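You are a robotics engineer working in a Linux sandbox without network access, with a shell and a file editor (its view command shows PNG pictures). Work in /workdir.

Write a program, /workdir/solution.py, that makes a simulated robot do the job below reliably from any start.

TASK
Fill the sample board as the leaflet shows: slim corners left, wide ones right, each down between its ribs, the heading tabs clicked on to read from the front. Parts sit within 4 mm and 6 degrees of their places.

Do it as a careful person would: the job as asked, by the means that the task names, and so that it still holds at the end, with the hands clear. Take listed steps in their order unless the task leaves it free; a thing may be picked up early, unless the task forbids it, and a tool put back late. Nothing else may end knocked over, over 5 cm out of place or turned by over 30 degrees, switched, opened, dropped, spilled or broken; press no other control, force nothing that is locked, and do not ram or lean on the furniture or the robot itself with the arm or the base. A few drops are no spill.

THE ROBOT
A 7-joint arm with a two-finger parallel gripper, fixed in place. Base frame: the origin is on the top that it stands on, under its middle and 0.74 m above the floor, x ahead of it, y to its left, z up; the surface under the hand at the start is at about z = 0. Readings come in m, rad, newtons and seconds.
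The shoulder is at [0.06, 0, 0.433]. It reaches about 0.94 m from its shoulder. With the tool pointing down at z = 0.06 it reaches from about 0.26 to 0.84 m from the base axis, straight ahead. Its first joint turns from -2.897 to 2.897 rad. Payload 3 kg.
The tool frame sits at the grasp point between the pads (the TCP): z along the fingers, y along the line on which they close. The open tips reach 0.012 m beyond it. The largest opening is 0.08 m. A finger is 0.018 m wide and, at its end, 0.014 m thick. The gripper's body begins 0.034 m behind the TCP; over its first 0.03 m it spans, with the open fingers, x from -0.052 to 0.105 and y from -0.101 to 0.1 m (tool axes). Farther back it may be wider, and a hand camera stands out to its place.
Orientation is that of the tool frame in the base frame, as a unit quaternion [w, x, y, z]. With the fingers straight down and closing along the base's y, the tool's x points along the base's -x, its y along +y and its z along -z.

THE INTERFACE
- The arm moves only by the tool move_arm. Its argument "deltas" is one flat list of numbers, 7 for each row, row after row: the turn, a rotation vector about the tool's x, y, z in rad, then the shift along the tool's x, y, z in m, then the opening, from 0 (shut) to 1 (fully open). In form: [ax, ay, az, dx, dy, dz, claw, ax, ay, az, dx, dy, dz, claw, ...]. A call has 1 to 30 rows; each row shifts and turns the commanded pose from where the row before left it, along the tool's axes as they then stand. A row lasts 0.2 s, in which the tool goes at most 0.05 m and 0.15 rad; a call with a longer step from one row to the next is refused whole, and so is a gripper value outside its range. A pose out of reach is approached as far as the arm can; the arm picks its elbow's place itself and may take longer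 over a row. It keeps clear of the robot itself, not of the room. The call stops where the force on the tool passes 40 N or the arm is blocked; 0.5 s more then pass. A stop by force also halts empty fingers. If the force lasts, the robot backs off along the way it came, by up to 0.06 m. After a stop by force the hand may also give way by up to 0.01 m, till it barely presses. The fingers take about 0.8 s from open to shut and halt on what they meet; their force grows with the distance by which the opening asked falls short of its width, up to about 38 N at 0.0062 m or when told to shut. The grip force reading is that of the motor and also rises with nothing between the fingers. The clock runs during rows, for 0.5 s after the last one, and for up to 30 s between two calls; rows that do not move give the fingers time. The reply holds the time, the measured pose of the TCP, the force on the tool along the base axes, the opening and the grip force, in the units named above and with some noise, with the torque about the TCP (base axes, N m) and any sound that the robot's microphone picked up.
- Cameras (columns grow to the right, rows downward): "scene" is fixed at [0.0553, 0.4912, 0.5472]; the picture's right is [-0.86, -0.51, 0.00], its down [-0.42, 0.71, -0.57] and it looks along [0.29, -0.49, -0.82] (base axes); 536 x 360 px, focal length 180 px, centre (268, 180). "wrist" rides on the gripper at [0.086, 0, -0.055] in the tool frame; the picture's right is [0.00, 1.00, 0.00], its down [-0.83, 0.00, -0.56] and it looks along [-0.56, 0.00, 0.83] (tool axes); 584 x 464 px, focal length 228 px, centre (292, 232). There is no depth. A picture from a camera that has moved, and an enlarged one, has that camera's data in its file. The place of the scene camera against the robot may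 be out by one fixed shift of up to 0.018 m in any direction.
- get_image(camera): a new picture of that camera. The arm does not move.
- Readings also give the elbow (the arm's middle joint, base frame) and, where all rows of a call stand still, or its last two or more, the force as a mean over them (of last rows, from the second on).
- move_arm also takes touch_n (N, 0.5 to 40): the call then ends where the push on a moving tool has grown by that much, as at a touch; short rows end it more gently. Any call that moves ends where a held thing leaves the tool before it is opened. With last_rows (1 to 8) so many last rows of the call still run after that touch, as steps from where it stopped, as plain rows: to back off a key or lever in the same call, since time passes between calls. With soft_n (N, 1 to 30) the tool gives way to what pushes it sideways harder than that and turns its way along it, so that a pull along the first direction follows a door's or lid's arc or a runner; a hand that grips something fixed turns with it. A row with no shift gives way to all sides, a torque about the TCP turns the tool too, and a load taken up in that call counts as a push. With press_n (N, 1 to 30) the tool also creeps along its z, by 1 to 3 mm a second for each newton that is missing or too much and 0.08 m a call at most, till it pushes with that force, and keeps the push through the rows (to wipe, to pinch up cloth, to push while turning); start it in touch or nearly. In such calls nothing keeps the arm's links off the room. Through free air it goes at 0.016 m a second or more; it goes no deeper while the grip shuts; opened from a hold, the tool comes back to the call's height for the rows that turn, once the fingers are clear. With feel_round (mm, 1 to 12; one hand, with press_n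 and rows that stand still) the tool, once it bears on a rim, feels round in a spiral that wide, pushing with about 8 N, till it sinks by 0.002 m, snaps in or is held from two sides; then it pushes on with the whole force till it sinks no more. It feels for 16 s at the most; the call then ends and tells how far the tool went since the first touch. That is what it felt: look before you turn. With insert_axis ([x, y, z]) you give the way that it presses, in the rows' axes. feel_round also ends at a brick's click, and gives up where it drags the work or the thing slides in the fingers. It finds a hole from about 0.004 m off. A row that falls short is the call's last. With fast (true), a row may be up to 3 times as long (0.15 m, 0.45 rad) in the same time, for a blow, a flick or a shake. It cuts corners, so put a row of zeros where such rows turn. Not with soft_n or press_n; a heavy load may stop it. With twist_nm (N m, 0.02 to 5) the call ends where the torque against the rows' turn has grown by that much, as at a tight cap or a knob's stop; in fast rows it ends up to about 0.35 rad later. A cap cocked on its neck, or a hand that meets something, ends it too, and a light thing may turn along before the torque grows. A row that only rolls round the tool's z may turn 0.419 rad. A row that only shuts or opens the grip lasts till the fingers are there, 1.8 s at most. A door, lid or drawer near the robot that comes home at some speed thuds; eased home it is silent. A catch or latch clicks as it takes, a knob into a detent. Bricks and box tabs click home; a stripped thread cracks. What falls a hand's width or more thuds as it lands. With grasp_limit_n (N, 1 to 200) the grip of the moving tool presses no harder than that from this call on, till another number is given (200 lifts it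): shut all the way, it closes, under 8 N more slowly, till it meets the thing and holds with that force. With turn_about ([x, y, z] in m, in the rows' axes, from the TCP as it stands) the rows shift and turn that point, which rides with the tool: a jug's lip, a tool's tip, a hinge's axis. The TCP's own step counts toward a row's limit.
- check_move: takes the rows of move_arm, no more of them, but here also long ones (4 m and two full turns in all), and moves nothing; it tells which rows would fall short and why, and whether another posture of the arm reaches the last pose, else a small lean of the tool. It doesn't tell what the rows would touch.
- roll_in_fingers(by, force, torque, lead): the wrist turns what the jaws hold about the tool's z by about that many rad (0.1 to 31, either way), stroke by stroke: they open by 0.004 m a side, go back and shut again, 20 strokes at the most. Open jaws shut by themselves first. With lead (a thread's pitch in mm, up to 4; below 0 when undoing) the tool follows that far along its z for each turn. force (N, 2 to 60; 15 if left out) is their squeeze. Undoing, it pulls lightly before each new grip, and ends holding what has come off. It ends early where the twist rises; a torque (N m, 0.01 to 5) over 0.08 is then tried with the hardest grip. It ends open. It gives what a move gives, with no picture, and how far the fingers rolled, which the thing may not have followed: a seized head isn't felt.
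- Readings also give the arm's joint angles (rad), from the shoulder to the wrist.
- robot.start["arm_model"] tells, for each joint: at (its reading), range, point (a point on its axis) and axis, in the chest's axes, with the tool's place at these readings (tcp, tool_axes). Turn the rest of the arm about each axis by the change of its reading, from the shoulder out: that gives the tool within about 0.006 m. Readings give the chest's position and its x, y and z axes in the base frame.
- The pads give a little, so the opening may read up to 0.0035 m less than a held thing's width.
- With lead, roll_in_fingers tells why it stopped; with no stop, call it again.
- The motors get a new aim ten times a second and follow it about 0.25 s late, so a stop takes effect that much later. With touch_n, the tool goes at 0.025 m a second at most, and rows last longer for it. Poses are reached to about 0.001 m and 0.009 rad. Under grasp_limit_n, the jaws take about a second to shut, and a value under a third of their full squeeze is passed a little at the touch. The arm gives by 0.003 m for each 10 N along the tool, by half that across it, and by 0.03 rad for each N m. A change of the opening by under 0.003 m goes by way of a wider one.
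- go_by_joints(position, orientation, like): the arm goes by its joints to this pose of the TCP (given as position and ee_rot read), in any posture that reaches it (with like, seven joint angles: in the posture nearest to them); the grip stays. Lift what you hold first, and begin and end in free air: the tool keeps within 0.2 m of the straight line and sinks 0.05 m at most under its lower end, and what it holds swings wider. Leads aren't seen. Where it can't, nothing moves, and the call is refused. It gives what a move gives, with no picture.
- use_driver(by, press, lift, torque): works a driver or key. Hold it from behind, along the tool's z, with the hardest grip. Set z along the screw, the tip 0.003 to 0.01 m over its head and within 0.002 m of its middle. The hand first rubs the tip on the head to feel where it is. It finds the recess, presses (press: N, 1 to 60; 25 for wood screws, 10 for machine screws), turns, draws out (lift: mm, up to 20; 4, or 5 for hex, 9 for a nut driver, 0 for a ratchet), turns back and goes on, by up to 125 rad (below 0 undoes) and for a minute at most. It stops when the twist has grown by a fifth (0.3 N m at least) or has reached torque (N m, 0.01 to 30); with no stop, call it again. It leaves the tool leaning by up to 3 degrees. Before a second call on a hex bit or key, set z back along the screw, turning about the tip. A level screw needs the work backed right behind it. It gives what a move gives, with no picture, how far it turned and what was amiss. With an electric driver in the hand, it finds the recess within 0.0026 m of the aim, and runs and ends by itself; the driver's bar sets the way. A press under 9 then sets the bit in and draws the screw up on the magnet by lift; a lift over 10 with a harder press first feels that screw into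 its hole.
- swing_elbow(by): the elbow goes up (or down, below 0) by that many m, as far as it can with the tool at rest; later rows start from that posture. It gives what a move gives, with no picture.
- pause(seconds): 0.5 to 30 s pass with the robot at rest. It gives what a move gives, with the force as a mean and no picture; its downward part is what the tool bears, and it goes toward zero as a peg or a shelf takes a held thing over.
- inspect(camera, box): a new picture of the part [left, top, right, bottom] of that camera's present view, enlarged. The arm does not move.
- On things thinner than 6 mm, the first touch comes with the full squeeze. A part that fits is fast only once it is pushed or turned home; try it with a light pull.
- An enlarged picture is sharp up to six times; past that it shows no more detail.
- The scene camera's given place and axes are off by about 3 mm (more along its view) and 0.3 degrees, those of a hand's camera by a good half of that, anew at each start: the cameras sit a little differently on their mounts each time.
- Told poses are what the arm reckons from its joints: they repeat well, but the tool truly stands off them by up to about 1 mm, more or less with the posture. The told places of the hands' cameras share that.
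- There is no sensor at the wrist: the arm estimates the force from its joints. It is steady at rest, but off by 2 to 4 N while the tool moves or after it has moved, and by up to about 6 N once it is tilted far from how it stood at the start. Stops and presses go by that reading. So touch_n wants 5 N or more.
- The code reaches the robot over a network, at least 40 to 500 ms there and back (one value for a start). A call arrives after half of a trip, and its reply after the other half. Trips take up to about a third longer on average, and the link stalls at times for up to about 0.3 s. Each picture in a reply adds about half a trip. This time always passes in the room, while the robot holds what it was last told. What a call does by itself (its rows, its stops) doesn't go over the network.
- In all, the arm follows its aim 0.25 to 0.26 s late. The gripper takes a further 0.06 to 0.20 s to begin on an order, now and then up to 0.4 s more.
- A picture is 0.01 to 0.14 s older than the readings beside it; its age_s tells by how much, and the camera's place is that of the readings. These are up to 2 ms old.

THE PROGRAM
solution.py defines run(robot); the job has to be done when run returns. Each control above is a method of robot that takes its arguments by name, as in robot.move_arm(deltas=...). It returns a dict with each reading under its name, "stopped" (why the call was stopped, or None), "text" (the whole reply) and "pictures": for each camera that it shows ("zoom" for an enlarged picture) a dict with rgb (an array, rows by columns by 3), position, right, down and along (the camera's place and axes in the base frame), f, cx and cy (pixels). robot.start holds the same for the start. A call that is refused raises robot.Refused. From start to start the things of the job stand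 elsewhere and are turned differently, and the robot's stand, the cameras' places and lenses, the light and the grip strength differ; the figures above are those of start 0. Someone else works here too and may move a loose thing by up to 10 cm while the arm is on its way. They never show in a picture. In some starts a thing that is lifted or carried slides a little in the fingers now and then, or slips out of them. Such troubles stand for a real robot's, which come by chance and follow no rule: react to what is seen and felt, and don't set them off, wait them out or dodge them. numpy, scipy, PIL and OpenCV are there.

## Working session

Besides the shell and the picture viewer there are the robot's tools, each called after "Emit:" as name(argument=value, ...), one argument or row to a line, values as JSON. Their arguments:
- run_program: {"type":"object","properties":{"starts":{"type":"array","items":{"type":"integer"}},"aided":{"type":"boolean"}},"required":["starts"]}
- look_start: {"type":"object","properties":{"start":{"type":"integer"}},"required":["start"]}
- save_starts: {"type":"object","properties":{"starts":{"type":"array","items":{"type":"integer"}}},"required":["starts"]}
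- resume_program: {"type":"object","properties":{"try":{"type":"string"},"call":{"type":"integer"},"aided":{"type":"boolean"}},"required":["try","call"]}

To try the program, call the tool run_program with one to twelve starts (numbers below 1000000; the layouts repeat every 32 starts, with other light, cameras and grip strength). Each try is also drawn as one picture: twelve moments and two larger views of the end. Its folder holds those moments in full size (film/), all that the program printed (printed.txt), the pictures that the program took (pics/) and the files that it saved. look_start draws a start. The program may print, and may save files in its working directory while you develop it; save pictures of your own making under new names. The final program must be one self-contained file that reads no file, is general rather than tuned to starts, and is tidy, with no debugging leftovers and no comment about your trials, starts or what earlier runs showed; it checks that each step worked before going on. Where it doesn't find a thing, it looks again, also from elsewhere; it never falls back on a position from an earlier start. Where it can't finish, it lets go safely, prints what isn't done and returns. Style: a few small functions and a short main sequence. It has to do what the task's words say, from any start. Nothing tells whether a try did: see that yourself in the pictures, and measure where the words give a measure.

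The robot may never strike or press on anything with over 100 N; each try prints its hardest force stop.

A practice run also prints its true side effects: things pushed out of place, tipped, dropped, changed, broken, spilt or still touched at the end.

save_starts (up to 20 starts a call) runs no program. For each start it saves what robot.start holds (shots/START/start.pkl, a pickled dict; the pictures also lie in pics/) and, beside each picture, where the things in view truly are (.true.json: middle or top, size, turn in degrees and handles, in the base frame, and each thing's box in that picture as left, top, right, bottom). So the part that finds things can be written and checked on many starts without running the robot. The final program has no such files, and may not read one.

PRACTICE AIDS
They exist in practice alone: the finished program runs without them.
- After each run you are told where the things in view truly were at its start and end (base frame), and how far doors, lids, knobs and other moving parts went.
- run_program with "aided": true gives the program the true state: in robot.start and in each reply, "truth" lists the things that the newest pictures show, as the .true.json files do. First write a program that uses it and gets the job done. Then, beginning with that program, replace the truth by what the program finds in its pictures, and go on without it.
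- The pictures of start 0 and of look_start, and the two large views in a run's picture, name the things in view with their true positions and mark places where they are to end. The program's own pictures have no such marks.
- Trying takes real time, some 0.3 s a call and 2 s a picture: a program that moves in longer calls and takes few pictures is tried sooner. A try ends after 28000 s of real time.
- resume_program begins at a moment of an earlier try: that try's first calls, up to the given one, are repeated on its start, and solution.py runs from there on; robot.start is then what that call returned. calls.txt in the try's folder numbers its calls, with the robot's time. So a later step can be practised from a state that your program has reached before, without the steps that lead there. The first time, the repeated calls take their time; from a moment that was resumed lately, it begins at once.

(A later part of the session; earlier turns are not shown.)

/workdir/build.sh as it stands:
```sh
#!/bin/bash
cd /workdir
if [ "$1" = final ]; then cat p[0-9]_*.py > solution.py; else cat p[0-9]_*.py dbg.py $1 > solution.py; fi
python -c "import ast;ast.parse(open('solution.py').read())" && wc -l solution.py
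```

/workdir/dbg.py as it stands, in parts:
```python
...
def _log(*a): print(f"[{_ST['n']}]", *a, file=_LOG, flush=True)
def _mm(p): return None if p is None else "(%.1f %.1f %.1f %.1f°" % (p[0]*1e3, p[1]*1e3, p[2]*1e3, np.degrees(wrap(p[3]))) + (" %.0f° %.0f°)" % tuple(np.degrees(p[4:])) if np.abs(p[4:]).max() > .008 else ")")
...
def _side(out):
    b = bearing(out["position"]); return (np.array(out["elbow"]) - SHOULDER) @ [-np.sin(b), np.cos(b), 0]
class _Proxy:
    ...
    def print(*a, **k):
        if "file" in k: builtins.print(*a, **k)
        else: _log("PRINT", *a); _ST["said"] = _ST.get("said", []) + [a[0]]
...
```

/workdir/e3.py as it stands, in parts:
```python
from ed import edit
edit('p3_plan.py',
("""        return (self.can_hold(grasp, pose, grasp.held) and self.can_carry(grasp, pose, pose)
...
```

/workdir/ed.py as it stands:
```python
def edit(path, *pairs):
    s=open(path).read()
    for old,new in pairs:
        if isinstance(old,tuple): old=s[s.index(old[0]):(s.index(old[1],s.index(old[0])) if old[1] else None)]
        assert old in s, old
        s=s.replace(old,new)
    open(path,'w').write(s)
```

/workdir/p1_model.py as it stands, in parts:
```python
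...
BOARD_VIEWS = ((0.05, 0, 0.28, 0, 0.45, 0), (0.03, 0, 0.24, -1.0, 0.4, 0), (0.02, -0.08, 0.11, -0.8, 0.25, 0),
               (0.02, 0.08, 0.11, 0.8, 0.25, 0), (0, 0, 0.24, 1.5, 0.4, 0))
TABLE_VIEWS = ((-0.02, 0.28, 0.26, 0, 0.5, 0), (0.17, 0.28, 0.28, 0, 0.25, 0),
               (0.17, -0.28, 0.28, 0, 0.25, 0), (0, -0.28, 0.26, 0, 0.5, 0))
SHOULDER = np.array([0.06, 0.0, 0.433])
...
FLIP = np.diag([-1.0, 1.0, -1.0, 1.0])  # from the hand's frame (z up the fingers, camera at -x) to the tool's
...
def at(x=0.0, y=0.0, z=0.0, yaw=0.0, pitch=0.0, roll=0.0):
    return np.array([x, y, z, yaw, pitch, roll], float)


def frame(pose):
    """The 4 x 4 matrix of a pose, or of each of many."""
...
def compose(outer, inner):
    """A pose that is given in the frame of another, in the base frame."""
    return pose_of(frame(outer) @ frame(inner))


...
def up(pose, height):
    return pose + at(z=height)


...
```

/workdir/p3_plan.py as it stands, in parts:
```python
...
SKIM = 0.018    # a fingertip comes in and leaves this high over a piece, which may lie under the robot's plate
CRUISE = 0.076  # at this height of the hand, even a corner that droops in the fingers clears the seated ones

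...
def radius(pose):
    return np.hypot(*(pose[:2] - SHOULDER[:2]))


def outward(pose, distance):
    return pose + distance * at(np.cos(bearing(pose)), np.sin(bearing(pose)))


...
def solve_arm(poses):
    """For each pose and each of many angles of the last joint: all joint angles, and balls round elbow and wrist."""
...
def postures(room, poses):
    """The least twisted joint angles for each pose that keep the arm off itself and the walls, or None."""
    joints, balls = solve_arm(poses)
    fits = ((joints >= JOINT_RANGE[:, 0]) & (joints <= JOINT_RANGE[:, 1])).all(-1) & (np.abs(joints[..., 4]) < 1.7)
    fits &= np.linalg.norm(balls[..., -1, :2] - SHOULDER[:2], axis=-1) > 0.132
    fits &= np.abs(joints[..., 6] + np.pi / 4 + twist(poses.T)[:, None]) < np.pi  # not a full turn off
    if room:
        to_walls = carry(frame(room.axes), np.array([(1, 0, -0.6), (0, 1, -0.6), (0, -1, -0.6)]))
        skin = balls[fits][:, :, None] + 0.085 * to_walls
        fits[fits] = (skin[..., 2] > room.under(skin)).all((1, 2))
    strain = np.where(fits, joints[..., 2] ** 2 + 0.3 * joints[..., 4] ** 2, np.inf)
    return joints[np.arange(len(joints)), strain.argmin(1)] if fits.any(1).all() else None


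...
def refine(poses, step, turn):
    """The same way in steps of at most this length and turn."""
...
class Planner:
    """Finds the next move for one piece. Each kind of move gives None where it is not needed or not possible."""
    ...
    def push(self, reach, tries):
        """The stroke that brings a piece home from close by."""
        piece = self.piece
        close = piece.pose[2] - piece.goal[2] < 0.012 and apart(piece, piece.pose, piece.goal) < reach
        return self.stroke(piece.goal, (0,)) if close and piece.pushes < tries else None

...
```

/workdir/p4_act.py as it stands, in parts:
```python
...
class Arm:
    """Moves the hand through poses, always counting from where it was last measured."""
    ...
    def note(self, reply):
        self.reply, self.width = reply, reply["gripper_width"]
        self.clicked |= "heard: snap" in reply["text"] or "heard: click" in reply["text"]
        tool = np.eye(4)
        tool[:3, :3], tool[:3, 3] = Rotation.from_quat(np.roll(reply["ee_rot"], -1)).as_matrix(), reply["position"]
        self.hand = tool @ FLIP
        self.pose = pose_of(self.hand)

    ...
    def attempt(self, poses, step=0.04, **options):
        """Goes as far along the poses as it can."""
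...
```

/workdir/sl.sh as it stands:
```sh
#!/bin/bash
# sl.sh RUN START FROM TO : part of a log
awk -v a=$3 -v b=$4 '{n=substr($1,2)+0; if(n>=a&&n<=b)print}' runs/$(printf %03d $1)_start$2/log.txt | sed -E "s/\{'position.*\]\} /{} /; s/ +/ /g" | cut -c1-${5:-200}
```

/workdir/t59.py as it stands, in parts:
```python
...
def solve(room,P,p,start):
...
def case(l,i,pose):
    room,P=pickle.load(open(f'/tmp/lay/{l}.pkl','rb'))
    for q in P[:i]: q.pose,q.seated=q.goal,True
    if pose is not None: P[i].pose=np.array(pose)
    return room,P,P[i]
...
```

Emit:
run_program(
  starts=[1001,1044,1079,1026,1037],
)

```text
start 1001: the program ran to its end; ended at 784 s after 612 calls; force stops 0; side effects: none; picture: runs/049_start1001/film.png
truly, at the start (base frame, m): sample board middle [0.302, 0.249, 0.011], turned -89.0 degrees; slim black corner sample middle [0.286, -0.003, 0.009], turned -85.0 degrees; slim white corner sample middle [0.356, 0.492, 0.009], turned -91.0 degrees; slim gold corner sample middle [0.345, -0.161, 0.009], turned -92.0 degrees; slim brown corner sample middle [0.235, 0.616, 0.009], turned -103.0 degrees; slim red corner sample middle [0.443, 0.483, 0.009], turned -87.0 degrees; medium black corner sample middle [0.214, -0.129, 0.009], turned -75.0 degrees; medium white corner sample middle [0.214, 0.499, 0.009], turned -84.0 degrees; medium gold corner sample middle [0.441, 0.607, 0.009], turned -90.0 degrees; medium brown corner sample middle [0.441, -0.016, 0.009], turned -89.0 degrees; medium red corner sample middle [0.371, -0.013, 0.009], turned -94.0 degrees; wide black corner sample middle [0.447, -0.128, 0.009], turned -88.0 degrees; wide white corner sample middle [0.369, 0.608, 0.009], turned -92.0 degrees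; wide gold corner sample middle [0.509, -0.017, 0.009], turned -87.0 degrees; wide brown corner sample middle [0.523, 0.63, 0.009], turned -81.0 degrees; wide red corner sample middle [0.525, 0.505, 0.009], turned -98.0 degrees
truly, at the end (base frame, m): sample board middle [0.302, 0.251, 0.011], turned -89.0 degrees; slim black corner sample middle [0.387, 0.361, 0.023], turned -88.0 degrees; slim white corner sample middle [0.335, 0.359, 0.023], turned -89.0 degrees; slim gold corner sample middle [0.285, 0.359, 0.023], turned -88.0 degrees; slim brown corner sample middle [0.233, 0.357, 0.023], turned -88.0 degrees; slim red corner sample middle [0.183, 0.357, 0.023], turned -88.0 degrees; medium black corner sample middle [0.386, 0.252, 0.023], turned -89.0 degrees; medium white corner sample middle [0.336, 0.252, 0.023], turned -89.0 degrees; medium gold corner sample middle [0.285, 0.251, 0.023], turned -88.0 degrees; medium brown corner sample middle [0.234, 0.25, 0.023], turned -88.0 degrees; medium red corner sample middle [0.183, 0.249, 0.023], turned -89.0 degrees; wide black corner sample middle [0.387, 0.145, 0.023], turned -88.0 degrees; wide white corner sample middle [0.336, 0.144, 0.023], turned -88.0 degrees; wide gold corner sample middle [0.285, 0.143, 0.023], turned -89.0 degrees; wide brown corner sample middle [0.234, 0.142, 0.023], turned -88.0 degrees; wide red corner sample middle [0.183, 0.141, 0.023], turned -88.0 degrees
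The board is filled.

start 1044: the program ran to its end; ended at 960 s after 593 calls; force stops 0; side effects: none; picture: runs/049_start1044/film.png
truly, at the start (base frame, m): sample board middle [0.324, 0.137, 0.011], turned -89.0 degrees; slim black corner sample middle [0.269, -0.128, 0.009], turned -84.0 degrees; slim white corner sample middle [0.358, 0.376, 0.009], turned -98.0 degrees; slim gold corner sample middle [0.338, -0.277, 0.009], turned -90.0 degrees; slim brown corner sample middle [0.284, 0.536, 0.009], turned -103.0 degrees; slim red corner sample middle [0.443, 0.383, 0.009], turned -87.0 degrees; medium black corner sample middle [0.25, -0.271, 0.009], turned -79.0 degrees; medium white corner sample middle [0.228, 0.381, 0.009], turned -93.0 degrees; medium gold corner sample middle [0.452, 0.494, 0.009], turned -91.0 degrees; medium brown corner sample middle [0.441, -0.116, 0.009], turned -89.0 degrees; medium red corner sample middle [0.371, -0.113, 0.009], turned -94.0 degrees; wide black corner sample middle [0.446, -0.255, 0.009], turned -85.0 degrees; wide white corner sample middle [0.369, 0.508, 0.009], turned -92.0 degrees; wide gold corner sample middle [0.517, -0.14, 0.009], turned -93.0 degrees; wide brown corner sample middle [0.552, 0.51, 0.009], turned -125.0 degrees; wide red corner sample middle [0.509, 0.384, 0.009], turned -89.0 degrees
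truly, at the end (base frame, m): sample board middle [0.324, 0.137, 0.011], turned -89.0 degrees; slim black corner sample middle [0.408, 0.247, 0.023], turned -89.0 degrees; slim white corner sample middle [0.357, 0.247, 0.023], turned -88.0 degrees; slim gold corner sample middle [0.305, 0.245, 0.023], turned -88.0 degrees; slim brown corner sample middle [0.255, 0.244, 0.023], turned -89.0 degrees; slim red corner sample middle [0.204, 0.243, 0.023], turned -89.0 degrees; medium black corner sample middle [0.408, 0.139, 0.023], turned -89.0 degrees; medium white corner sample middle [0.357, 0.138, 0.023], turned -88.0 degrees; medium gold corner sample middle [0.307, 0.138, 0.023], turned -88.0 degrees; medium brown corner sample middle [0.255, 0.136, 0.023], turned -88.0 degrees; medium red corner sample middle [0.204, 0.135, 0.023], turned -88.0 degrees; wide black corner sample middle [0.409, 0.032, 0.023], turned -88.0 degrees; wide white corner sample middle [0.358, 0.03, 0.023], turned -88.0 degrees; wide gold corner sample middle [0.307, 0.029, 0.023], turned -88.0 degrees; wide brown corner sample middle [0.257, 0.029, 0.023], turned -89.0 degrees; wide red corner sample middle [0.205, 0.027, 0.023], turned -88.0 degrees
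The board is filled.

start 1079: the program ran to its end; ended at 1081 s after 721 calls; force stops 0; side effects: none; picture: runs/049_start1079/film.png
truly, at the start (base frame, m): sample board middle [0.298, 0.241, 0.011], turned -88.0 degrees; slim black corner sample middle [0.198, 0.001, 0.009], turned -81.0 degrees; slim white corner sample middle [0.362, 0.485, 0.009], turned -88.0 degrees; slim gold corner sample middle [0.353, -0.178, 0.009], turned -96.0 degrees; slim brown corner sample middle [0.286, 0.615, 0.009], turned -67.0 degrees; slim red corner sample middle [0.442, 0.483, 0.009], turned -87.0 degrees; medium black corner sample middle [0.249, -0.162, 0.009], turned -119.0 degrees; medium white corner sample middle [0.278, 0.484, 0.009], turned -82.0 degrees; medium gold corner sample middle [0.445, 0.641, 0.009], turned -85.0 degrees; medium brown corner sample middle [0.441, -0.016, 0.009], turned -89.0 degrees; medium red corner sample middle [0.371, -0.013, 0.009], turned -94.0 degrees; wide black corner sample middle [0.45, -0.156, 0.009], turned -91.0 degrees; wide white corner sample middle [0.369, 0.608, 0.009], turned -92.0 degrees; wide gold corner sample middle [0.519, -0.035, 0.009], turned -77.0 degrees; wide brown corner sample middle [0.532, 0.645, 0.009], turned -81.0 degrees; wide red corner sample middle [0.509, 0.484, 0.009], turned -89.0 degrees
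truly, at the end (base frame, m): sample board middle [0.297, 0.24, 0.011], turned -88.0 degrees; slim black corner sample middle [0.379, 0.351, 0.023], turned -88.0 degrees; slim white corner sample middle [0.329, 0.35, 0.023], turned -87.0 degrees; slim gold corner sample middle [0.278, 0.348, 0.023], turned -88.0 degrees; slim brown corner sample middle [0.227, 0.347, 0.023], turned -88.0 degrees; slim red corner sample middle [0.176, 0.345, 0.023], turned -88.0 degrees; medium black corner sample middle [0.381, 0.244, 0.023], turned -88.0 degrees; medium white corner sample middle [0.331, 0.241, 0.023], turned -87.0 degrees; medium gold corner sample middle [0.279, 0.24, 0.023], turned -88.0 degrees; medium brown corner sample middle [0.229, 0.239, 0.023], turned -88.0 degrees; medium red corner sample middle [0.178, 0.237, 0.023], turned -88.0 degrees; wide black corner sample middle [0.383, 0.136, 0.023], turned -87.0 degrees; wide white corner sample middle [0.332, 0.134, 0.023], turned -88.0 degrees; wide gold corner sample middle [0.281, 0.133, 0.023], turned -88.0 degrees; wide brown corner sample middle [0.231, 0.131, 0.023], turned -88.0 degrees; wide red corner sample middle [0.179, 0.128, 0.023], turned -88.0 degrees
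The board is filled.

start 1026: the program ran to its end; ended at 887 s after 633 calls; force stops 0; side effects: none; picture: runs/049_start1026/film.png
truly, at the start (base frame, m): sample board middle [0.363, 0.286, 0.011], turned -93.0 degrees; slim black corner sample middle [0.3, 0.036, 0.009], turned -86.0 degrees; slim white corner sample middle [0.358, 0.535, 0.009], turned -79.0 degrees; slim gold corner sample middle [0.285, -0.13, 0.009], turned -103.0 degrees; slim brown corner sample middle [0.3, 0.691, 0.009], turned -97.0 degrees; slim red corner sample middle [0.442, 0.535, 0.009], turned -88.0 degrees; medium black corner sample middle [0.204, -0.002, 0.009], turned -63.0 degrees; medium white corner sample middle [0.201, 0.55, 0.009], turned -128.0 degrees; medium gold corner sample middle [0.441, 0.657, 0.009], turned -90.0 degrees; medium brown corner sample middle [0.441, 0.034, 0.009], turned -89.0 degrees; medium red corner sample middle [0.371, 0.037, 0.009], turned -94.0 degrees; wide black corner sample middle [0.452, -0.098, 0.009], turned -99.0 degrees; wide white corner sample middle [0.369, 0.658, 0.009], turned -92.0 degrees; wide gold corner sample middle [0.51, 0.018, 0.009], turned -88.0 degrees; wide brown corner sample middle [0.518, 0.698, 0.009], turned -88.0 degrees; wide red corner sample middle [0.509, 0.534, 0.009], turned -89.0 degrees
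truly, at the end (base frame, m): sample board middle [0.363, 0.286, 0.011], turned -93.0 degrees; slim black corner sample middle [0.456, 0.39, 0.023], turned -93.0 degrees; slim white corner sample middle [0.404, 0.392, 0.023], turned -93.0 degrees; slim gold corner sample middle [0.354, 0.396, 0.023], turned -93.0 degrees; slim brown corner sample middle [0.303, 0.398, 0.023], turned -93.0 degrees; slim red corner sample middle [0.253, 0.4, 0.023], turned -93.0 degrees; medium black corner sample middle [0.448, 0.282, 0.023], turned -93.0 degrees; medium white corner sample middle [0.397, 0.284, 0.023], turned -93.0 degrees; medium gold corner sample middle [0.347, 0.287, 0.023], turned -92.0 degrees; medium brown corner sample middle [0.296, 0.29, 0.023], turned -93.0 degrees; medium red corner sample middle [0.245, 0.293, 0.023], turned -93.0 degrees; wide black corner sample middle [0.44, 0.174, 0.023], turned -93.0 degrees; wide white corner sample middle [0.389, 0.177, 0.023], turned -93.0 degrees; wide gold corner sample middle [0.339, 0.18, 0.023], turned -93.0 degrees; wide brown corner sample middle [0.288, 0.183, 0.023], turned -93.0 degrees; wide red corner sample middle [0.237, 0.186, 0.023], turned -93.0 degrees
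The board is filled.

start 1037: the program ran to its end; ended at 844 s after 649 calls; force stops 0; side effects: pressed on door wall with the arm or base; picture: runs/049_start1037/film.png
truly, at the start (base frame, m): sample board middle [0.303, 0.242, 0.011], turned -91.0 degrees; slim black corner sample middle [0.223, -0.014, 0.009], turned -95.0 degrees; slim white corner sample middle [0.373, 0.486, 0.009], turned -92.0 degrees; slim gold corner sample middle [0.335, -0.16, 0.009], turned -111.0 degrees; slim brown corner sample middle [0.278, 0.607, 0.009], turned -66.0 degrees; slim red corner sample middle [0.443, 0.483, 0.009], turned -87.0 degrees; medium black corner sample middle [0.228, -0.148, 0.009], turned -81.0 degrees; medium white corner sample middle [0.279, 0.483, 0.009], turned -98.0 degrees; medium gold corner sample middle [0.441, 0.607, 0.009], turned -90.0 degrees; medium brown corner sample middle [0.441, -0.016, 0.009], turned -89.0 degrees; medium red corner sample middle [0.371, -0.013, 0.009], turned -94.0 degrees; wide black corner sample middle [0.443, -0.174, 0.009], turned -88.0 degrees; wide white corner sample middle [0.369, 0.608, 0.009], turned -92.0 degrees; wide gold corner sample middle [0.509, -0.017, 0.009], turned -87.0 degrees; wide brown corner sample middle [0.533, 0.651, 0.009], turned -108.0 degrees; wide red corner sample middle [0.522, 0.497, 0.009], turned -91.0 degrees
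truly, at the end (base frame, m): sample board middle [0.303, 0.242, 0.011], turned -91.0 degrees; slim black corner sample middle [0.392, 0.347, 0.023], turned -91.0 degrees; slim white corner sample middle [0.341, 0.348, 0.023], turned -91.0 degrees; slim gold corner sample middle [0.29, 0.35, 0.023], turned -90.0 degrees; slim brown corner sample middle [0.239, 0.351, 0.023], turned -92.0 degrees; slim red corner sample middle [0.188, 0.351, 0.023], turned -92.0 degrees; medium black corner sample middle [0.388, 0.239, 0.023], turned -91.0 degrees; medium white corner sample middle [0.337, 0.24, 0.023], turned -92.0 degrees; medium gold corner sample middle [0.286, 0.241, 0.023], turned -91.0 degrees; medium brown corner sample middle [0.235, 0.243, 0.023], turned -92.0 degrees; medium red corner sample middle [0.184, 0.243, 0.023], turned -91.0 degrees; wide black corner sample middle [0.384, 0.131, 0.023], turned -91.0 degrees; wide white corner sample middle [0.333, 0.132, 0.023], turned -91.0 degrees; wide gold corner sample middle [0.282, 0.133, 0.023], turned -92.0 degrees; wide brown corner sample middle [0.231, 0.135, 0.023], turned -91.0 degrees; wide red corner sample middle [0.18, 0.135, 0.023], turned -92.0 degrees
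Trying again: the held thing left the tool.
The board is filled.
```

```bash
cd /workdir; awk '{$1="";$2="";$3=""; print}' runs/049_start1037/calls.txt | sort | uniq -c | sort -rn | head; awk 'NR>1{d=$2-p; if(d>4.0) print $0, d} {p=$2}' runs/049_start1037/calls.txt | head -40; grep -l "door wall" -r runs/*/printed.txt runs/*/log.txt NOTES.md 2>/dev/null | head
```

```text
    364    go_by_joints
    194    move_arm
     91    get_image
43 69.2 s go_by_joints 21.3
259 355.3 s go_by_joints 31
319 433.3 s move_arm 5
328 448.3 s move_arm 4.3
418 559.4 s go_by_joints 6.7
```

View /workdir/runs/049_start1037/film.png

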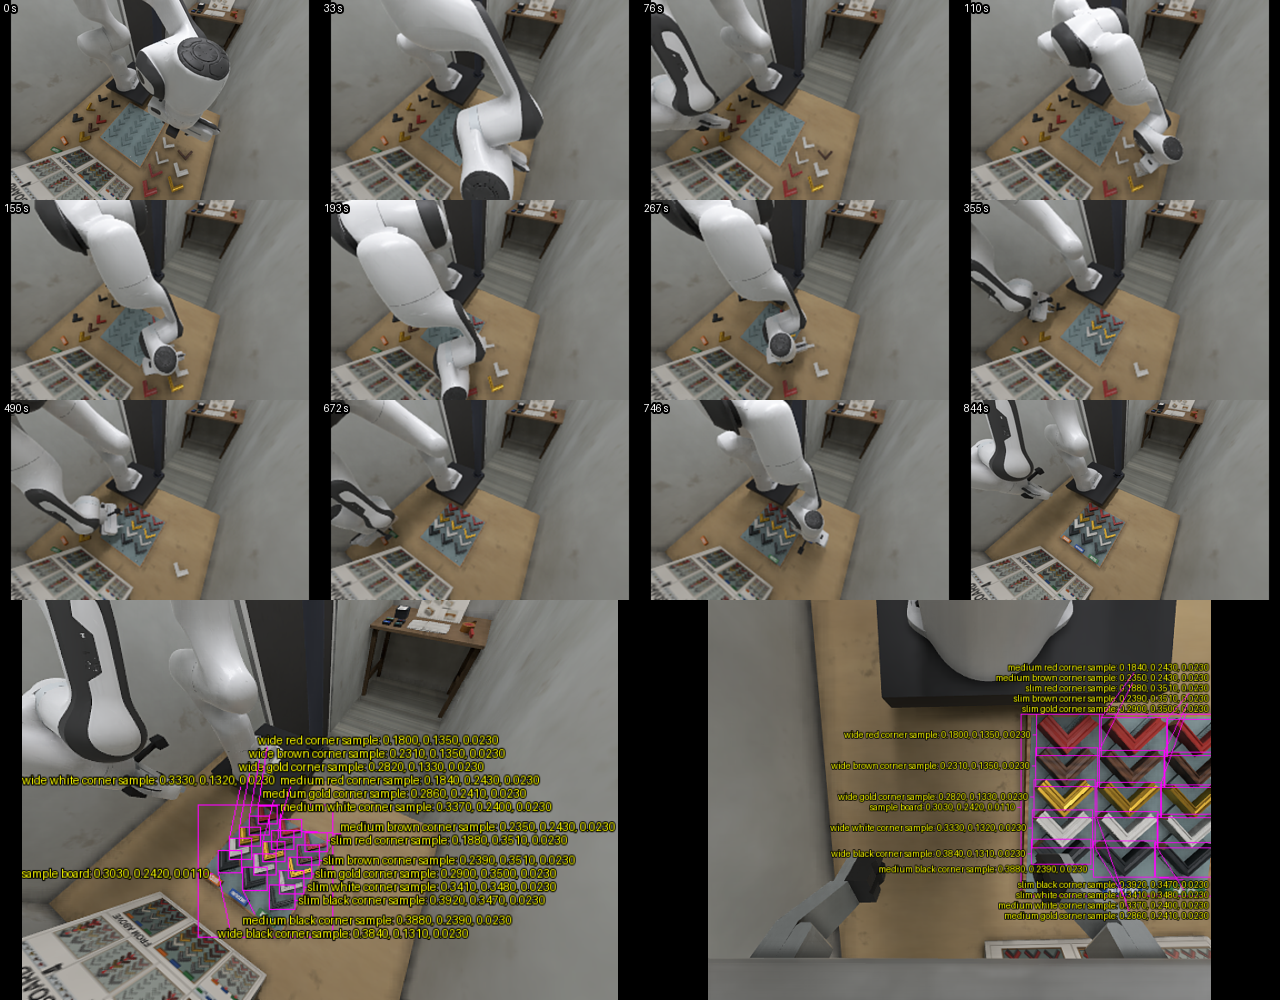

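```bash
cd /workdir && ./build.sh
```

```text
1398 solution.py
```

Emit:
run_program(
  starts=[1037],
  aided=true,
)

```text
start 1037: the program ran to its end; ended at 876 s after 704 calls; force stops 0; side effects: none; picture: runs/050_start1037/film.png
truly, at the start (base frame, m): sample board middle [0.303, 0.242, 0.011], turned -91.0 degrees; slim black corner sample middle [0.223, -0.014, 0.009], turned -95.0 degrees; slim white corner sample middle [0.373, 0.486, 0.009], turned -92.0 degrees; slim gold corner sample middle [0.335, -0.16, 0.009], turned -111.0 degrees; slim brown corner sample middle [0.278, 0.607, 0.009], turned -66.0 degrees; slim red corner sample middle [0.443, 0.483, 0.009], turned -87.0 degrees; medium black corner sample middle [0.228, -0.148, 0.009], turned -81.0 degrees; medium white corner sample middle [0.279, 0.483, 0.009], turned -98.0 degrees; medium gold corner sample middle [0.441, 0.607, 0.009], turned -90.0 degrees; medium brown corner sample middle [0.441, -0.016, 0.009], turned -89.0 degrees; medium red corner sample middle [0.371, -0.013, 0.009], turned -94.0 degrees; wide black corner sample middle [0.443, -0.174, 0.009], turned -88.0 degrees; wide white corner sample middle [0.369, 0.608, 0.009], turned -92.0 degrees; wide gold corner sample middle [0.509, -0.017, 0.009], turned -87.0 degrees; wide brown corner sample middle [0.533, 0.651, 0.009], turned -108.0 degrees; wide red corner sample middle [0.522, 0.497, 0.009], turned -91.0 degrees
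truly, at the end (base frame, m): sample board middle [0.303, 0.242, 0.011], turned -91.0 degrees; slim black corner sample middle [0.392, 0.347, 0.023], turned -91.0 degrees; slim white corner sample middle [0.341, 0.348, 0.023], turned -91.0 degrees; slim gold corner sample middle [0.29, 0.349, 0.023], turned -91.0 degrees; slim brown corner sample middle [0.24, 0.351, 0.023], turned -91.0 degrees; slim red corner sample middle [0.188, 0.352, 0.023], turned -92.0 degrees; medium black corner sample middle [0.388, 0.24, 0.023], turned -92.0 degrees; medium white corner sample middle [0.337, 0.241, 0.023], turned -91.0 degrees; medium gold corner sample middle [0.286, 0.241, 0.023], turned -92.0 degrees; medium brown corner sample middle [0.236, 0.243, 0.023], turned -91.0 degrees; medium red corner sample middle [0.185, 0.244, 0.023], turned -91.0 degrees; wide black corner sample middle [0.385, 0.132, 0.023], turned -92.0 degrees; wide white corner sample middle [0.333, 0.133, 0.023], turned -92.0 degrees; wide gold corner sample middle [0.283, 0.134, 0.023], turned -92.0 degrees; wide brown corner sample middle [0.232, 0.136, 0.023], turned -91.0 degrees; wide red corner sample middle [0.18, 0.136, 0.023], turned -91.0 degrees
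3 prints; last: The board is filled.
```

```bash
cd /workdir && grep -nE "ALERT|PRINT|POSTURE|REFUSED" runs/050_start1037/log.txt | cut -c1-220; diff <(awk '{print $1,$4}' runs/049_start1037/calls.txt) <(awk '{print $1,$4}' runs/050_start1037/calls.txt) | head -8
```

```text
32:[40] POSTURE [-1.51 -0.01  1.38  2.53 -0.05  1.11 -0.09] [-0.18 -0.    0.04  2.52 -0.06  1.11 -0.08]
39:[45] POSTURE [-1.17 -0.01  1.04  2.53 -0.06  1.11 -0.09] [-0.89 -0.    0.75  2.53 -0.06  1.11 -0.08]
349:[330] ALERT the forearm leant on something, up to 83 N
445:[417] PRINT Trying again: stopped in row 3: the held thing left the tool.
479:[459] POSTURE [-1.48 -0.01  1.35  2.53 -0.05  1.11 -0.09] [-0.96 -0.    0.82  2.53 -0.06  1.11 -0.07]
497:[475] POSTURE [ 0.43  0.49 -0.    2.74 -0.01 -0.09 -0.34] [ 0.09  0.49  0.02  2.75  0.09 -0.1  -0.81]
499:[475] PRINT Trying again: the held thing left the tool.
540:[523] POSTURE [-1.27 -0.01  1.13  2.53 -0.05  1.12 -0.09] [-1.02 -0.    0.88  2.52 -0.06  1.12 -0.08]
575:[555] POSTURE [ 0.17  0.69 -0.28  2.48  0.27 -0.21 -2.54] [ 0.2   0.69 -0.35  2.49 -0.01 -0.2  -2.29]
721:[701] POSTURE [-1.49 -0.01  1.36  2.53 -0.05  1.11 -0.09] [-1.17 -0.01  1.03  2.53 -0.05  1.11 -0.08]
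726:[704] PRINT The board is filled.
9,10c9,10
< 9 go_by_joints
< 10 get_image
---
> 9 get_image
> 10 go_by_joints
13,14c13,14
< 13 go_by_joints
```

```bash
cd /workdir && ./sl.sh 50 1037 318 336 260
```

```text
[318] go_by_joints 0 [301.2, 164.7, 70.0] w24.0 F [0.0, -0.0, -1.0] q4 2.78 side -53 t394 
[319] go_by_joints 0 [254.4, 133.0, 64.9] w24.0 F [1.0, 0.0, -0.0] q4 2.92 side -77 t395 
[320] move_arm 4 {'touch_n': 8} [253.3, 131.4, 33.8] w24.0 F [0.0, -1.0, 1.0] q4 2.86 side -82 t397 
[321] move_arm 22 {'touch_n': 6} [212.3, 134.3, 35.3] w24.0 F [1.0, 0.0, -0.0] q4 2.94 side -96 t402 
[322] move_arm 6 [254.2, 132.6, 64.9] w24.0 F [-1.0, -1.0, -0.0] q4 2.92 side -79 t403 
[322] CHOOSE stroke wide red corner at (212.0 135.1 14.0 133.9°) (192.8 135.5 45.1 -1.1° 17° -0°) (192.8 135.5 45.1 -1.1° 17° -0°) 0.0
[323] go_by_joints 0 [301.8, 165.1, 70.5] w24.0 F [0.0, -1.0, -0.0] q4 2.78 side -52 t405 
[324] go_by_joints 0 [348.7, 197.3, 76.1] w24.0 F [-1.0, -1.0, -1.0] q4 2.62 side -30 t406 
[325] move_arm 1 [348.8, 197.4, 76.1] w0.0 F [-1.0, -1.0, -1.0] q4 2.62 side -31 t407 
[326] go_by_joints 0 [305.0, 250.1, 76.2] w0.0 F [0.0, -1.0, -0.0] q4 2.63 side -39 t408 
[327] go_by_joints 0 [267.2, 211.9, 71.8] w0.0 F [0.0, -1.0, 1.0] q4 2.79 side -74 t409 
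[328] go_by_joints 0 [230.5, 173.5, 67.3] w0.0 F [0.0, -0.0, 0.0] q4 2.92 side -98 t410 
[329] go_by_joints 0 [193.4, 135.7, 63.6] w0.0 F [-1.0, -1.0, 0.0] q4 2.89 side -107 t412 
[330] move_arm 14 {'touch_n': 6} [193.6, 135.8, 63.3] w0.0 F [-2.0, -2.0, 1.0] q4 2.86 side -280 t416 stopped in row 1: the arm was blocked (forearm on something outside) the forearm leant on something, up to 83 N
[330] ALERT the forearm leant on something, up to 83 N
[331] move_arm 4 {'press_n': 8} [193.3, 135.8, 55.3] w0.0 F [-1.0, -1.0, 1.0] q4 2.84 side -286 t417 
[332] move_arm 4 {'press_n': 8} [193.1, 136.0, 47.3] w0.0 F [0.0, -1.0, -0.0] q4 2.82 side -290 t419 
[333] move_arm 2 {'touch_n': 8} [192.9, 134.9, 45.3] w0.0 F [0.0, 0.0, 3.0] q4 2.81 side -291 t420 
[333] SEAT wide red corner True (0.1 -0.6 0.2 0.1°) False
[334] move_arm 2 [192.8, 135.2, 67.4] w0.0 F [-0.0, -1.0, -1.0] q4 2.87 side -278 t421 
[334] CHOOSE wide brown corner up at (562.3 639.5 0.0 117.2°) grasp (-0.3 33.0 20.8 -180.0° 46° 0°) w 0.066 to goal
[335] go_by_joints 0 [231.2, 173.8, 69.8] w0.0 F [-1.0, -1.0, 0.0] q4 2.92 side -102 t424 
[336] go_by_joints 0 [267.9, 211.2, 73.0] w0.0 F [-0.0, -1.0, -1.0] q4 2.79 side -72 t425 
```

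```bash
cd /workdir && grep -H "ALERT" runs/*/log.txt | grep leant | sed -E 's/runs\///; s/\/log.txt//; s/ +/ /g' | cut -c1-130 | awk -F: '{c[$1]++; if(c[$1]<=2) print}' | tail -40; md5sum solution.py old/final_2.py
```

```text
013_start14:[191] ALERT the forearm leant on something, up to 14 N
013_start14:[192] ALERT the forearm leant on something, up to 11 N
013_start5:[96] ALERT the forearm leant on something, up to 36 N
013_start5:[97] ALERT the forearm leant on something, up to 7 N
017_start10:[292] ALERT the forearm leant on something, up to 59 N
017_start2:[209] ALERT the forearm leant on something, up to 27 N
017_start2:[210] ALERT the forearm leant on something, up to 35 N
018_start2:[321] ALERT the forearm leant on something, up to 51 N
019_start20:[529] ALERT the wrist leant on something, up to 9 N heard: snap
036_start52:[436] ALERT the wrist leant on something, up to 6 N
036_start52:[437] ALERT the wrist leant on something, up to 6 N
039_start84:[462] ALERT the wrist leant on something, up to 8 N heard: snap
050_start1037:[330] ALERT the forearm leant on something, up to 83 N
9933780cb98a56a68b1712fbe52f799b  solution.py
0b3e276184a295b968937a54ffa08201  old/final_2.py
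```

```bash
cd /workdir; cat > t76.py <<'EOF'
import re,glob,sys,numpy as np
pat=re.compile(r'^\[(\d+)\] +(move_arm|go_by_joints) (\d+) (\{.*?\})? *\[([-\d., ]+)\] w([\d.]+) F \[.*?\] q4 ([\d.]+) side (-?\d+)')
n=0; ev=[]
for f in sorted(glob.glob('runs/02[89]*/log.txt')+glob.glob('runs/0[3-9]*/log.txt')):
    prev=None; ch=''
    for l in open(f):
        if 'CHOOSE' in l and 'NO WAY' not in l: ch=l
        m=pat.match(l)
        if not m: continue
        cur=(m[2],int(m[3]),m[4],np.array(list(map(float,m[5].split(',')))),float(m[7]),int(m[8]))
        if prev and cur[0]=='move_arm':
            n+=1
            if abs(cur[5]-prev[5])>45: ev.append((f[5:-8].replace('start',''),m[1],cur[1],cur[2] or '',prev[3].round().astype(int).tolist(),(cur[3]-prev[3]).round().astype(int).tolist(),prev[4],cur[4],prev[5],cur[5],ch[ch.find('CHOOSE')+7:][:22]))
        prev=cur
print(n,len(ev))
for e in ev: print(*e)
EOF
python3 t76.py | cut -c1-150
```

```text
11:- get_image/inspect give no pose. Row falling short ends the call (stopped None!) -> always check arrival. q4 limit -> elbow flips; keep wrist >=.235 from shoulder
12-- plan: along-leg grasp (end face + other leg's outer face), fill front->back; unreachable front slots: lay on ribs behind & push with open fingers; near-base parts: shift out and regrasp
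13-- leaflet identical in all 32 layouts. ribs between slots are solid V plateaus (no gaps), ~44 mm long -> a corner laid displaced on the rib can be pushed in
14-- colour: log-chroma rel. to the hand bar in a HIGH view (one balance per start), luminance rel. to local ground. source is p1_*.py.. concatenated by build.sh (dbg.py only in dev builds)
--
10530 13
028_16 282 2 {'touch_n': 8} [203, -135, 59] [0, 0, -43] 2.92 2.82 65 113 medium black corner up
028_16 284 3  [204, -135, 17] [0, 0, 41] 2.82 2.9 116 66 medium black corner up
028_25 282 2  [243, 26, 46] [0, 2, 30] 2.88 2.96 79 30 stroke wide red corner
029_16 230 3  [194, -132, 17] [0, 0, 41] 2.82 2.89 143 95 medium black corner up
030_41 352 2 {'touch_n': 8} [204, -108, 59] [-1, -3, -43] 2.88 2.81 34 95 medium black corner up
030_41 354 3  [203, -111, 16] [1, 1, 43] 2.81 2.85 95 30 medium black corner up
031_50 271 2  [252, -3, 34] [0, 0, 28] 2.82 2.88 -62 -111 wide red corner up at 
033_56 248 30 {'press_n': 8} [199, -127, 30] [60, 1, -1] 2.73 2.6 146 100 stroke medium black co
036_51 374 16 {'press_n': 8} [233, 128, 50] [-27, -3, -2] 2.84 2.87 -29 -84 stroke wide red corner
036_52 283 2  [254, 5, 40] [0, 0, 25] 2.82 2.88 -78 -126 wide red corner up at 
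039_91 614 6  [183, 175, 36] [41, 0, 30] 2.79 2.78 -116 -67 slide wide red corner 
039_94 523 7  [196, 132, 37] [49, -2, 28] 2.85 2.8 -109 -57 slide wide red corner 
050_1037 330 14 {'touch_n': 6} [193, 136, 64] [0, 0, 0] 2.89 2.86 -107 -280 stroke wide red corner
```

```bash
cd /workdir && sed -n 328,332p runs/050_start1037/calls.txt; cat x_elbow.py | head -20; cat > x_sw.py <<'EOF'
def _run(robot):
    arm = Arm(robot); arm.opening = 0
    _log("Q", np.round(robot.start["joint angles"], 3), robot.start["elbow"], _mm(arm.pose))
    _log("RANGE", [np.round(j["range"], 3).tolist() for j in robot.start.get("arm_model", {}).get("joints", [])] if isinstance(robot.start.get("arm_model"), dict) else str(robot.start.get("arm_model"))[:600])
    first = at(.1928, .1355, .0451, np.radians(-1.1), .3)
    def rows(poses, step):
        way = refine([arm.pose, *poses], step, 0.125); tools = frame(way) @ FLIP
        steps = np.linalg.inv(tools[:-1]) @ tools[1:]
        return np.c_[Rotation.from_matrix(steps[:, :3, :3]).as_rotvec(), steps[:, :3, 3], np.zeros(len(steps))].ravel().tolist()
    for name, poses, step in (("same", [up(first, -.008)], .002), ("big", [up(first, -.008)], .04), ("to first", [first], .04), ("tiny", [up(arm.pose, -.002)], .04), ("up", [up(arm.pose, .005)], .04), ("out", [outward(arm.pose, .005)], .04), ("in", [outward(arm.pose, -.005)], .04)):
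        _log("CHECK", name, robot.check_move(deltas=rows(poses, step))["text"][:500].replace("\n", " | "))
    j, b = solve_arm(arm.pose[None]); q = postures(None, arm.pose[None]); _log("MINE", np.round(q, 3))
    for z in (.063, .055, .045, .037):
        p = first * (1, 1, 0, 1, 1, 1) + at(z=z); q = postures(None, p[None]); _log("MINE", z, None if q is None else np.round(q, 3))
EOF
./build.sh x_sw.py
```

```text
328 410.0 s go_by_joints
329 412.3 s go_by_joints
330 416.0 s move_arm
331 417.4 s move_arm
332 418.7 s move_arm
def upright(pose):
    turn = bearing(pose)
    lean = pose[4] * np.cos(pose[3] - turn)
    out = np.hypot(*(pose[:2] - SHOULDER[:2])) + 0.207 * np.sin(lean) - 0.088 * np.cos(lean)
    rise = pose[2] - SHOULDER[2] + 0.207 * np.cos(lean) + 0.088 * np.sin(lean)
    span, upper, fore = np.hypot(out, rise), 0.3266, 0.3928
    shoulder = np.arctan2(out, rise) - np.arccos((upper ** 2 + span ** 2 - fore ** 2) / (2 * upper * span)) - 0.2554
    elbow = np.pi + 0.467 - np.arccos((upper ** 2 + fore ** 2 - span ** 2) / (2 * upper * fore))
    return [turn, shoulder, 0, elbow, 0, np.pi - shoulder - elbow + lean, -twist(pose) - np.pi / 4]
def _run(robot):
    job = Job(robot); arm = job.arm; b = at(.367, -.073)
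    _log("Q", [np.round(j["range"],2).tolist() for j in robot.start["arm_model"]["joints"]] if "joints" in robot.start["arm_model"] else robot.start["arm_model"])
    def show(t, p): r = arm.reply; _log("Q", t, _mm(p), "miss", _mm(arm.pose - p), np.round(r["joint angles"], 2).tolist(), "d", np.round(np.array(r["joint angles"]) - upright(p), 2).tolist(), "side %.0f" % (_side(r) * 1e3), "t%.1f" % r["clock"])
    P = [at(.38, .05, .34, 0, .45)] + [compose(b, p) for p in BOARD_VIEWS + TABLE_VIEWS]
    Q = [at(.42, .2, .1, 1.15, .3), at(.28, .057, .1, .78, .3), at(.28, .25, .1, -.8), at(.34, .02, .1, -.8, .55), at(.32, -.3, .1, 1.3), at(.35, .055, .1, .78), at(.35, -.3, .1, 2.2), at(.4, 0, .1, .5, .8), at(.45, .25, .1, -1.2), at(.45, .22, .1, -1.1), at(.3, -.16, .1, .78, -.25)]
    for p in P + Q:
        q = np.roll(Rotation.from_matrix((frame(p) @ FLIP)[:3, :3]).as_quat(), 1)
        try: arm.note(robot.go_by_joints(position=p[:3].tolist(), orientation=q.tolist(), like=[float(a) for a in upright(p)])); show("", p)
        except robot.Refused as e: _log("Q refused", _mm(p), e)
    for p in (at(.25, .3, .03, -.8), at(.2, 0, .03, .78), at(.22, 0, .03, .78, .55), at(.1, -.3, .03, -.8)):
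1412 solution.py
```

Emit:
resume_program(
  try="050_start1037",
  call=329,
  aided=true,
)

```text
start 1037: the program ran to its end; ended at 413 s after 7 calls; force stops 0; side effects: none; picture: runs/051_start1037/film.png
truly, at the start (base frame, m): sample board middle [0.303, 0.242, 0.011], turned -91.0 degrees; slim black corner sample middle [0.223, -0.014, 0.009], turned -95.0 degrees; slim white corner sample middle [0.373, 0.486, 0.009], turned -92.0 degrees; slim gold corner sample middle [0.335, -0.16, 0.009], turned -111.0 degrees; slim brown corner sample middle [0.278, 0.607, 0.009], turned -66.0 degrees; slim red corner sample middle [0.443, 0.483, 0.009], turned -87.0 degrees; medium black corner sample middle [0.228, -0.148, 0.009], turned -81.0 degrees; medium white corner sample middle [0.279, 0.483, 0.009], turned -98.0 degrees; medium gold corner sample middle [0.441, 0.607, 0.009], turned -90.0 degrees; medium brown corner sample middle [0.441, -0.016, 0.009], turned -89.0 degrees; medium red corner sample middle [0.371, -0.013, 0.009], turned -94.0 degrees; wide black corner sample middle [0.443, -0.174, 0.009], turned -88.0 degrees; wide white corner sample middle [0.369, 0.608, 0.009], turned -92.0 degrees; wide gold corner sample middle [0.509, -0.017, 0.009], turned -87.0 degrees; wide brown corner sample middle [0.533, 0.651, 0.009], turned -108.0 degrees; wide red corner sample middle [0.522, 0.497, 0.009], turned -91.0 degrees
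truly, at the end (base frame, m): sample board middle [0.303, 0.242, 0.011], turned -91.0 degrees; slim black corner sample middle [0.392, 0.348, 0.023], turned -91.0 degrees; slim white corner sample middle [0.341, 0.349, 0.023], turned -91.0 degrees; slim gold corner sample middle [0.29, 0.35, 0.023], turned -91.0 degrees; slim brown corner sample middle [0.24, 0.351, 0.023], turned -91.0 degrees; slim red corner sample middle [0.188, 0.352, 0.023], turned -92.0 degrees; medium black corner sample middle [0.388, 0.24, 0.023], turned -92.0 degrees; medium white corner sample middle [0.337, 0.241, 0.023], turned -91.0 degrees; medium gold corner sample middle [0.286, 0.242, 0.023], turned -92.0 degrees; medium brown corner sample middle [0.235, 0.243, 0.023], turned -91.0 degrees; medium red corner sample middle [0.185, 0.245, 0.023], turned -91.0 degrees; wide black corner sample middle [0.443, -0.174, 0.009], turned -88.0 degrees; wide white corner sample middle [0.369, 0.608, 0.009], turned -92.0 degrees; wide gold corner sample middle [0.509, -0.017, 0.009], turned -87.0 degrees; wide red corner sample middle [0.18, 0.136, 0.023], turned -91.0 degrees; green heading tab middle [0.64, -0.102, 0.007], turned -80.0 degrees
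0 prints; last:
```

```bash
cd /workdir && cat runs/051_start1037/log.txt | cut -c1-600
```

```text
[0] Q [ 0.368  0.581 -0.094  2.894 -1.26  -0.143  1.534] [0.289, 0.08, 0.6521] (193.2 135.8 63.6 -0.9° 17° -0°)
[0] RANGE []
[1] CHECK same every row is in reach
[2] CHECK big every row is in reach
[3] CHECK to first every row is in reach
[4] CHECK tiny every row is in reach
[5] CHECK up every row is in reach
[6] CHECK out every row is in reach
[7] CHECK in every row is in reach
[7] MINE [[ 0.339  0.586 -0.079  2.874 -1.351 -0.127  1.615]]
[7] MINE 0.063 [[ 0.365  0.592 -0.101  2.874 -1.346 -0.145  1.615]]
[7] MINE 0.055 [[ 0.502  0.641 -0.2    2.857 -1.311 -0.226  1.615]]
[7] MINE 0.045 [[ 0.619  0.703 -0.278  2.836 -1.272 -0.307  1.615]]
[7] MINE 0.037 [[ 0.147  0.735  0.541  2.918  0.779 -0.254 -0.11 ]]
[7] cpu 0.015665162999999982 MB 93
```

```bash
cd /workdir && cat > x_sw.py <<'EOF'
def _run(robot):
    arm = Arm(robot); arm.opening = 0
    q0, p0, r0 = list(robot.start["joint angles"]), list(robot.start["position"]), list(robot.start["ee_rot"])
    first = at(.1928, .1355, .0451, np.radians(-1.1), .3)
    def show(t): _log("Q", t, np.round(arm.reply["joint angles"], 2).tolist(), "z %.1f side %.0f t %.1f" % (arm.pose[2] * 1e3, _side(arm.reply) * 1e3, arm.reply["clock"]), (arm.reply["stopped"] or "")[:50])
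    def back(like=q0):
        arm.note(robot.go_by_joints(position=p0, orientation=r0, like=[float(a) for a in like])); show("back")
    for z in (.061, .055, .050, .046):
        arm.attempt([up(first, z - first[2])], step=.002, touch_n=6); show("steps")
    back()
    arm.attempt([up(first, .001)], step=.002, touch_n=6); show("to first")
    back()
    arm.attempt([up(first, -.003)], step=.002, touch_n=6); show("-3")
    back()
    arm.attempt([up(first, -.008)], step=.04, touch_n=6); show("-8 one row")
    back()
    arm.attempt([up(first, -.008)], step=.002, touch_n=6); show("-8")
    back()
EOF
./build.sh x_sw.py
```

```text
1416 solution.py
```

Emit:
resume_program(
  try="050_start1037",
  call=329,
  aided=true,
)

```text
start 1037: the program ran to its end; ended at 435 s after 13 calls; force stops 1, the hardest at 40 N; side effects: none; picture: runs/052_start1037/film.png
truly, at the start (base frame, m): sample board middle [0.303, 0.242, 0.011], turned -91.0 degrees; slim black corner sample middle [0.223, -0.014, 0.009], turned -95.0 degrees; slim white corner sample middle [0.373, 0.486, 0.009], turned -92.0 degrees; slim gold corner sample middle [0.335, -0.16, 0.009], turned -111.0 degrees; slim brown corner sample middle [0.278, 0.607, 0.009], turned -66.0 degrees; slim red corner sample middle [0.443, 0.483, 0.009], turned -87.0 degrees; medium black corner sample middle [0.228, -0.148, 0.009], turned -81.0 degrees; medium white corner sample middle [0.279, 0.483, 0.009], turned -98.0 degrees; medium gold corner sample middle [0.441, 0.607, 0.009], turned -90.0 degrees; medium brown corner sample middle [0.441, -0.016, 0.009], turned -89.0 degrees; medium red corner sample middle [0.371, -0.013, 0.009], turned -94.0 degrees; wide black corner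 sample middle [0.443, -0.174, 0.009], turned -88.0 degrees; wide white corner sample middle [0.369, 0.608, 0.009], turned -92.0 degrees; wide gold corner sample middle [0.509, -0.017, 0.009], turned -87.0 degrees; wide brown corner sample middle [0.533, 0.651, 0.009], turned -108.0 degrees; wide red corner sample middle [0.522, 0.497, 0.009], turned -91.0 degrees
truly, at the end (base frame, m): sample board middle [0.303, 0.242, 0.011], turned -91.0 degrees; slim black corner sample middle [0.392, 0.348, 0.023], turned -91.0 degrees; slim white corner sample middle [0.341, 0.349, 0.023], turned -91.0 degrees; slim gold corner sample middle [0.29, 0.35, 0.023], turned -91.0 degrees; slim brown corner sample middle [0.24, 0.351, 0.023], turned -91.0 degrees; slim red corner sample middle [0.188, 0.352, 0.023], turned -92.0 degrees; medium black corner sample middle [0.388, 0.24, 0.023], turned -92.0 degrees; medium white corner sample middle [0.337, 0.241, 0.023], turned -91.0 degrees; medium gold corner sample middle [0.286, 0.242, 0.023], turned -92.0 degrees; medium brown corner sample middle [0.235, 0.243, 0.023], turned -91.0 degrees; medium red corner sample middle [0.185, 0.245, 0.023], turned -91.0 degrees; wide black corner sample middle [0.443, -0.174, 0.009], turned -88.0 degrees; wide white corner sample middle [0.369, 0.608, 0.009], turned -92.0 degrees; wide gold corner sample middle [0.509, -0.017, 0.009], turned -87.0 degrees; wide red corner sample middle [0.18, 0.136, 0.023], turned -91.0 degrees; green heading tab middle [0.64, -0.102, 0.007], turned -80.0 degrees
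0 prints; last:
```

```bash
cd /workdir && grep -E " Q |ALERT|Error|REFUSED" runs/052_start1037/log.txt | cut -c1-200
```

```text
[1] Q steps [0.42, 0.6, -0.14, 2.89, -1.25, -0.18, 1.54] z 60.2 side -100 t 413.2 
[2] Q steps [0.47, 0.63, -0.17, 2.88, -1.24, -0.22, 1.52] z 55.2 side -95 t 414.4 
[3] Q steps [0.52, 0.66, -0.2, 2.87, -1.2, -0.25, 1.52] z 49.8 side -85 t 415.5 
[4] Q steps [0.56, 0.68, -0.22, 2.87, -1.18, -0.27, 1.5] z 46.6 side -79 t 416.5 
[5] Q back [0.37, 0.58, -0.09, 2.89, -1.26, -0.14, 1.53] z 63.6 side -107 t 417.5 
[6] Q to first [0.56, 0.68, -0.23, 2.86, -1.17, -0.28, 1.5] z 45.5 side -78 t 419.9 
[7] Q back [0.36, 0.58, -0.09, 2.89, -1.26, -0.14, 1.53] z 64.3 side -108 t 420.9 
[8] Q -3 [0.57, 0.68, -0.23, 2.87, -1.17, -0.28, 1.5] z 45.3 side -77 t 424.2 stopped in row 12: the force on the tool changed b
[9] Q back [0.37, 0.58, -0.09, 2.89, -1.25, -0.14, 1.53] z 63.4 side -107 t 425.2 
[10] Q -8 one row [0.46, 0.65, -0.09, 2.94, -0.8, -0.24, 1.16] z 45.2 side -91 t 427.4 stopped in row 1: the force on the tool passed its
[11] Q back [0.36, 0.57, -0.08, 2.91, -1.17, -0.14, 1.46] z 63.6 side -108 t 428.6 
[12] ALERT the forearm leant on something, up to 104 N
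[12] Q -8 [-0.77, 0.86, 0.72, 2.86, -1.71, 0.58, 1.67] z 63.7 side -280 t 432.4 stopped in row 1: the arm was blocked (forearm on 
[13] Q back [0.38, 0.58, -0.1, 2.9, -1.22, -0.15, 1.5] z 64.1 side -104 t 435.0 
```

```bash
cd /workdir && python3 - <<'EOF'
from ed import edit
edit('p3_plan.py',("SHOULDER[:2], axis=-1) > 0.132","SHOULDER[:2], axis=-1) > WRIST_BERTH"),
("CRUISE = 0.076 ","WRIST_BERTH = 0.132  # any nearer to its own column, the arm may swing its elbow far out\nCRUISE = 0.076 "))
EOF
cat > t77.py <<'EOF'
from t59 import *
import t59,off
G=postures.__globals__
def berth(pose):
    j,b=solve_arm(pose[None]); q=postures(room,pose[None])
    k=np.abs(j[0,:,6]-q[0,6]).argmin(); return np.linalg.norm(b[0,k,-1,:2]-SHOULDER[:2])
for l in range(int(sys.argv[1]),32,2):
    for i in range(18):
        out=[]
        for T in (.132,.14,.147):
            G['WRIST_BERTH']=T
            room,P,p=case(l,i,None)
            if radius(p.pose)>.33 and radius(p.goal)>.27: break
            ok,log=solve(room,P,p,compose(room.board,TABLE_VIEWS[3])); s=''.join(k[0] if k else 'X' for k in log)
            if 's' in s:
                p.pose=p.goal; r=Planner(room,P,p,compose(room.board,BOARD_VIEWS[0]),[]).push(.007,2)
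                s+='+X' if r is None else '+%.0f/%.0f'%(np.degrees(r[0][4]),berth(r[0])*1e3)
            out.append(s)
        if len(set(out))>1 or any('X' in s for s in out): print(l,p.name,out,flush=True)
EOF
(timeout 570 python3 t77.py 0 > /tmp/a0 2>&1 &  timeout 570 python3 t77.py 1 > /tmp/a1 2>&1; wait); cat /tmp/a0 /tmp/a1 | sed 's/ corner//' | tr -d "'" | sort -n
```

```text
3 wide red [l, ll, ll]
4 wide red [lls+17/259, lls+17/259, lls+32/230]
9 wide red [lls+17/132, lls+17/258, lls+32/234]
13 wide red [ls+17/132, ls+17/261, ls+32/226]
17 wide red [lls+17/261, lls+17/261, lls+32/223]
19 wide red [lls+17/133, lls+17/259, lls+32/241]
20 medium red [ls+17/154, ls+17/154, ls+17/160]
23 wide red [lls+17/133, lls+17/263, lls+32/229]
29 medium red [ls+17/149, ls+17/149, ls+17/157]
```

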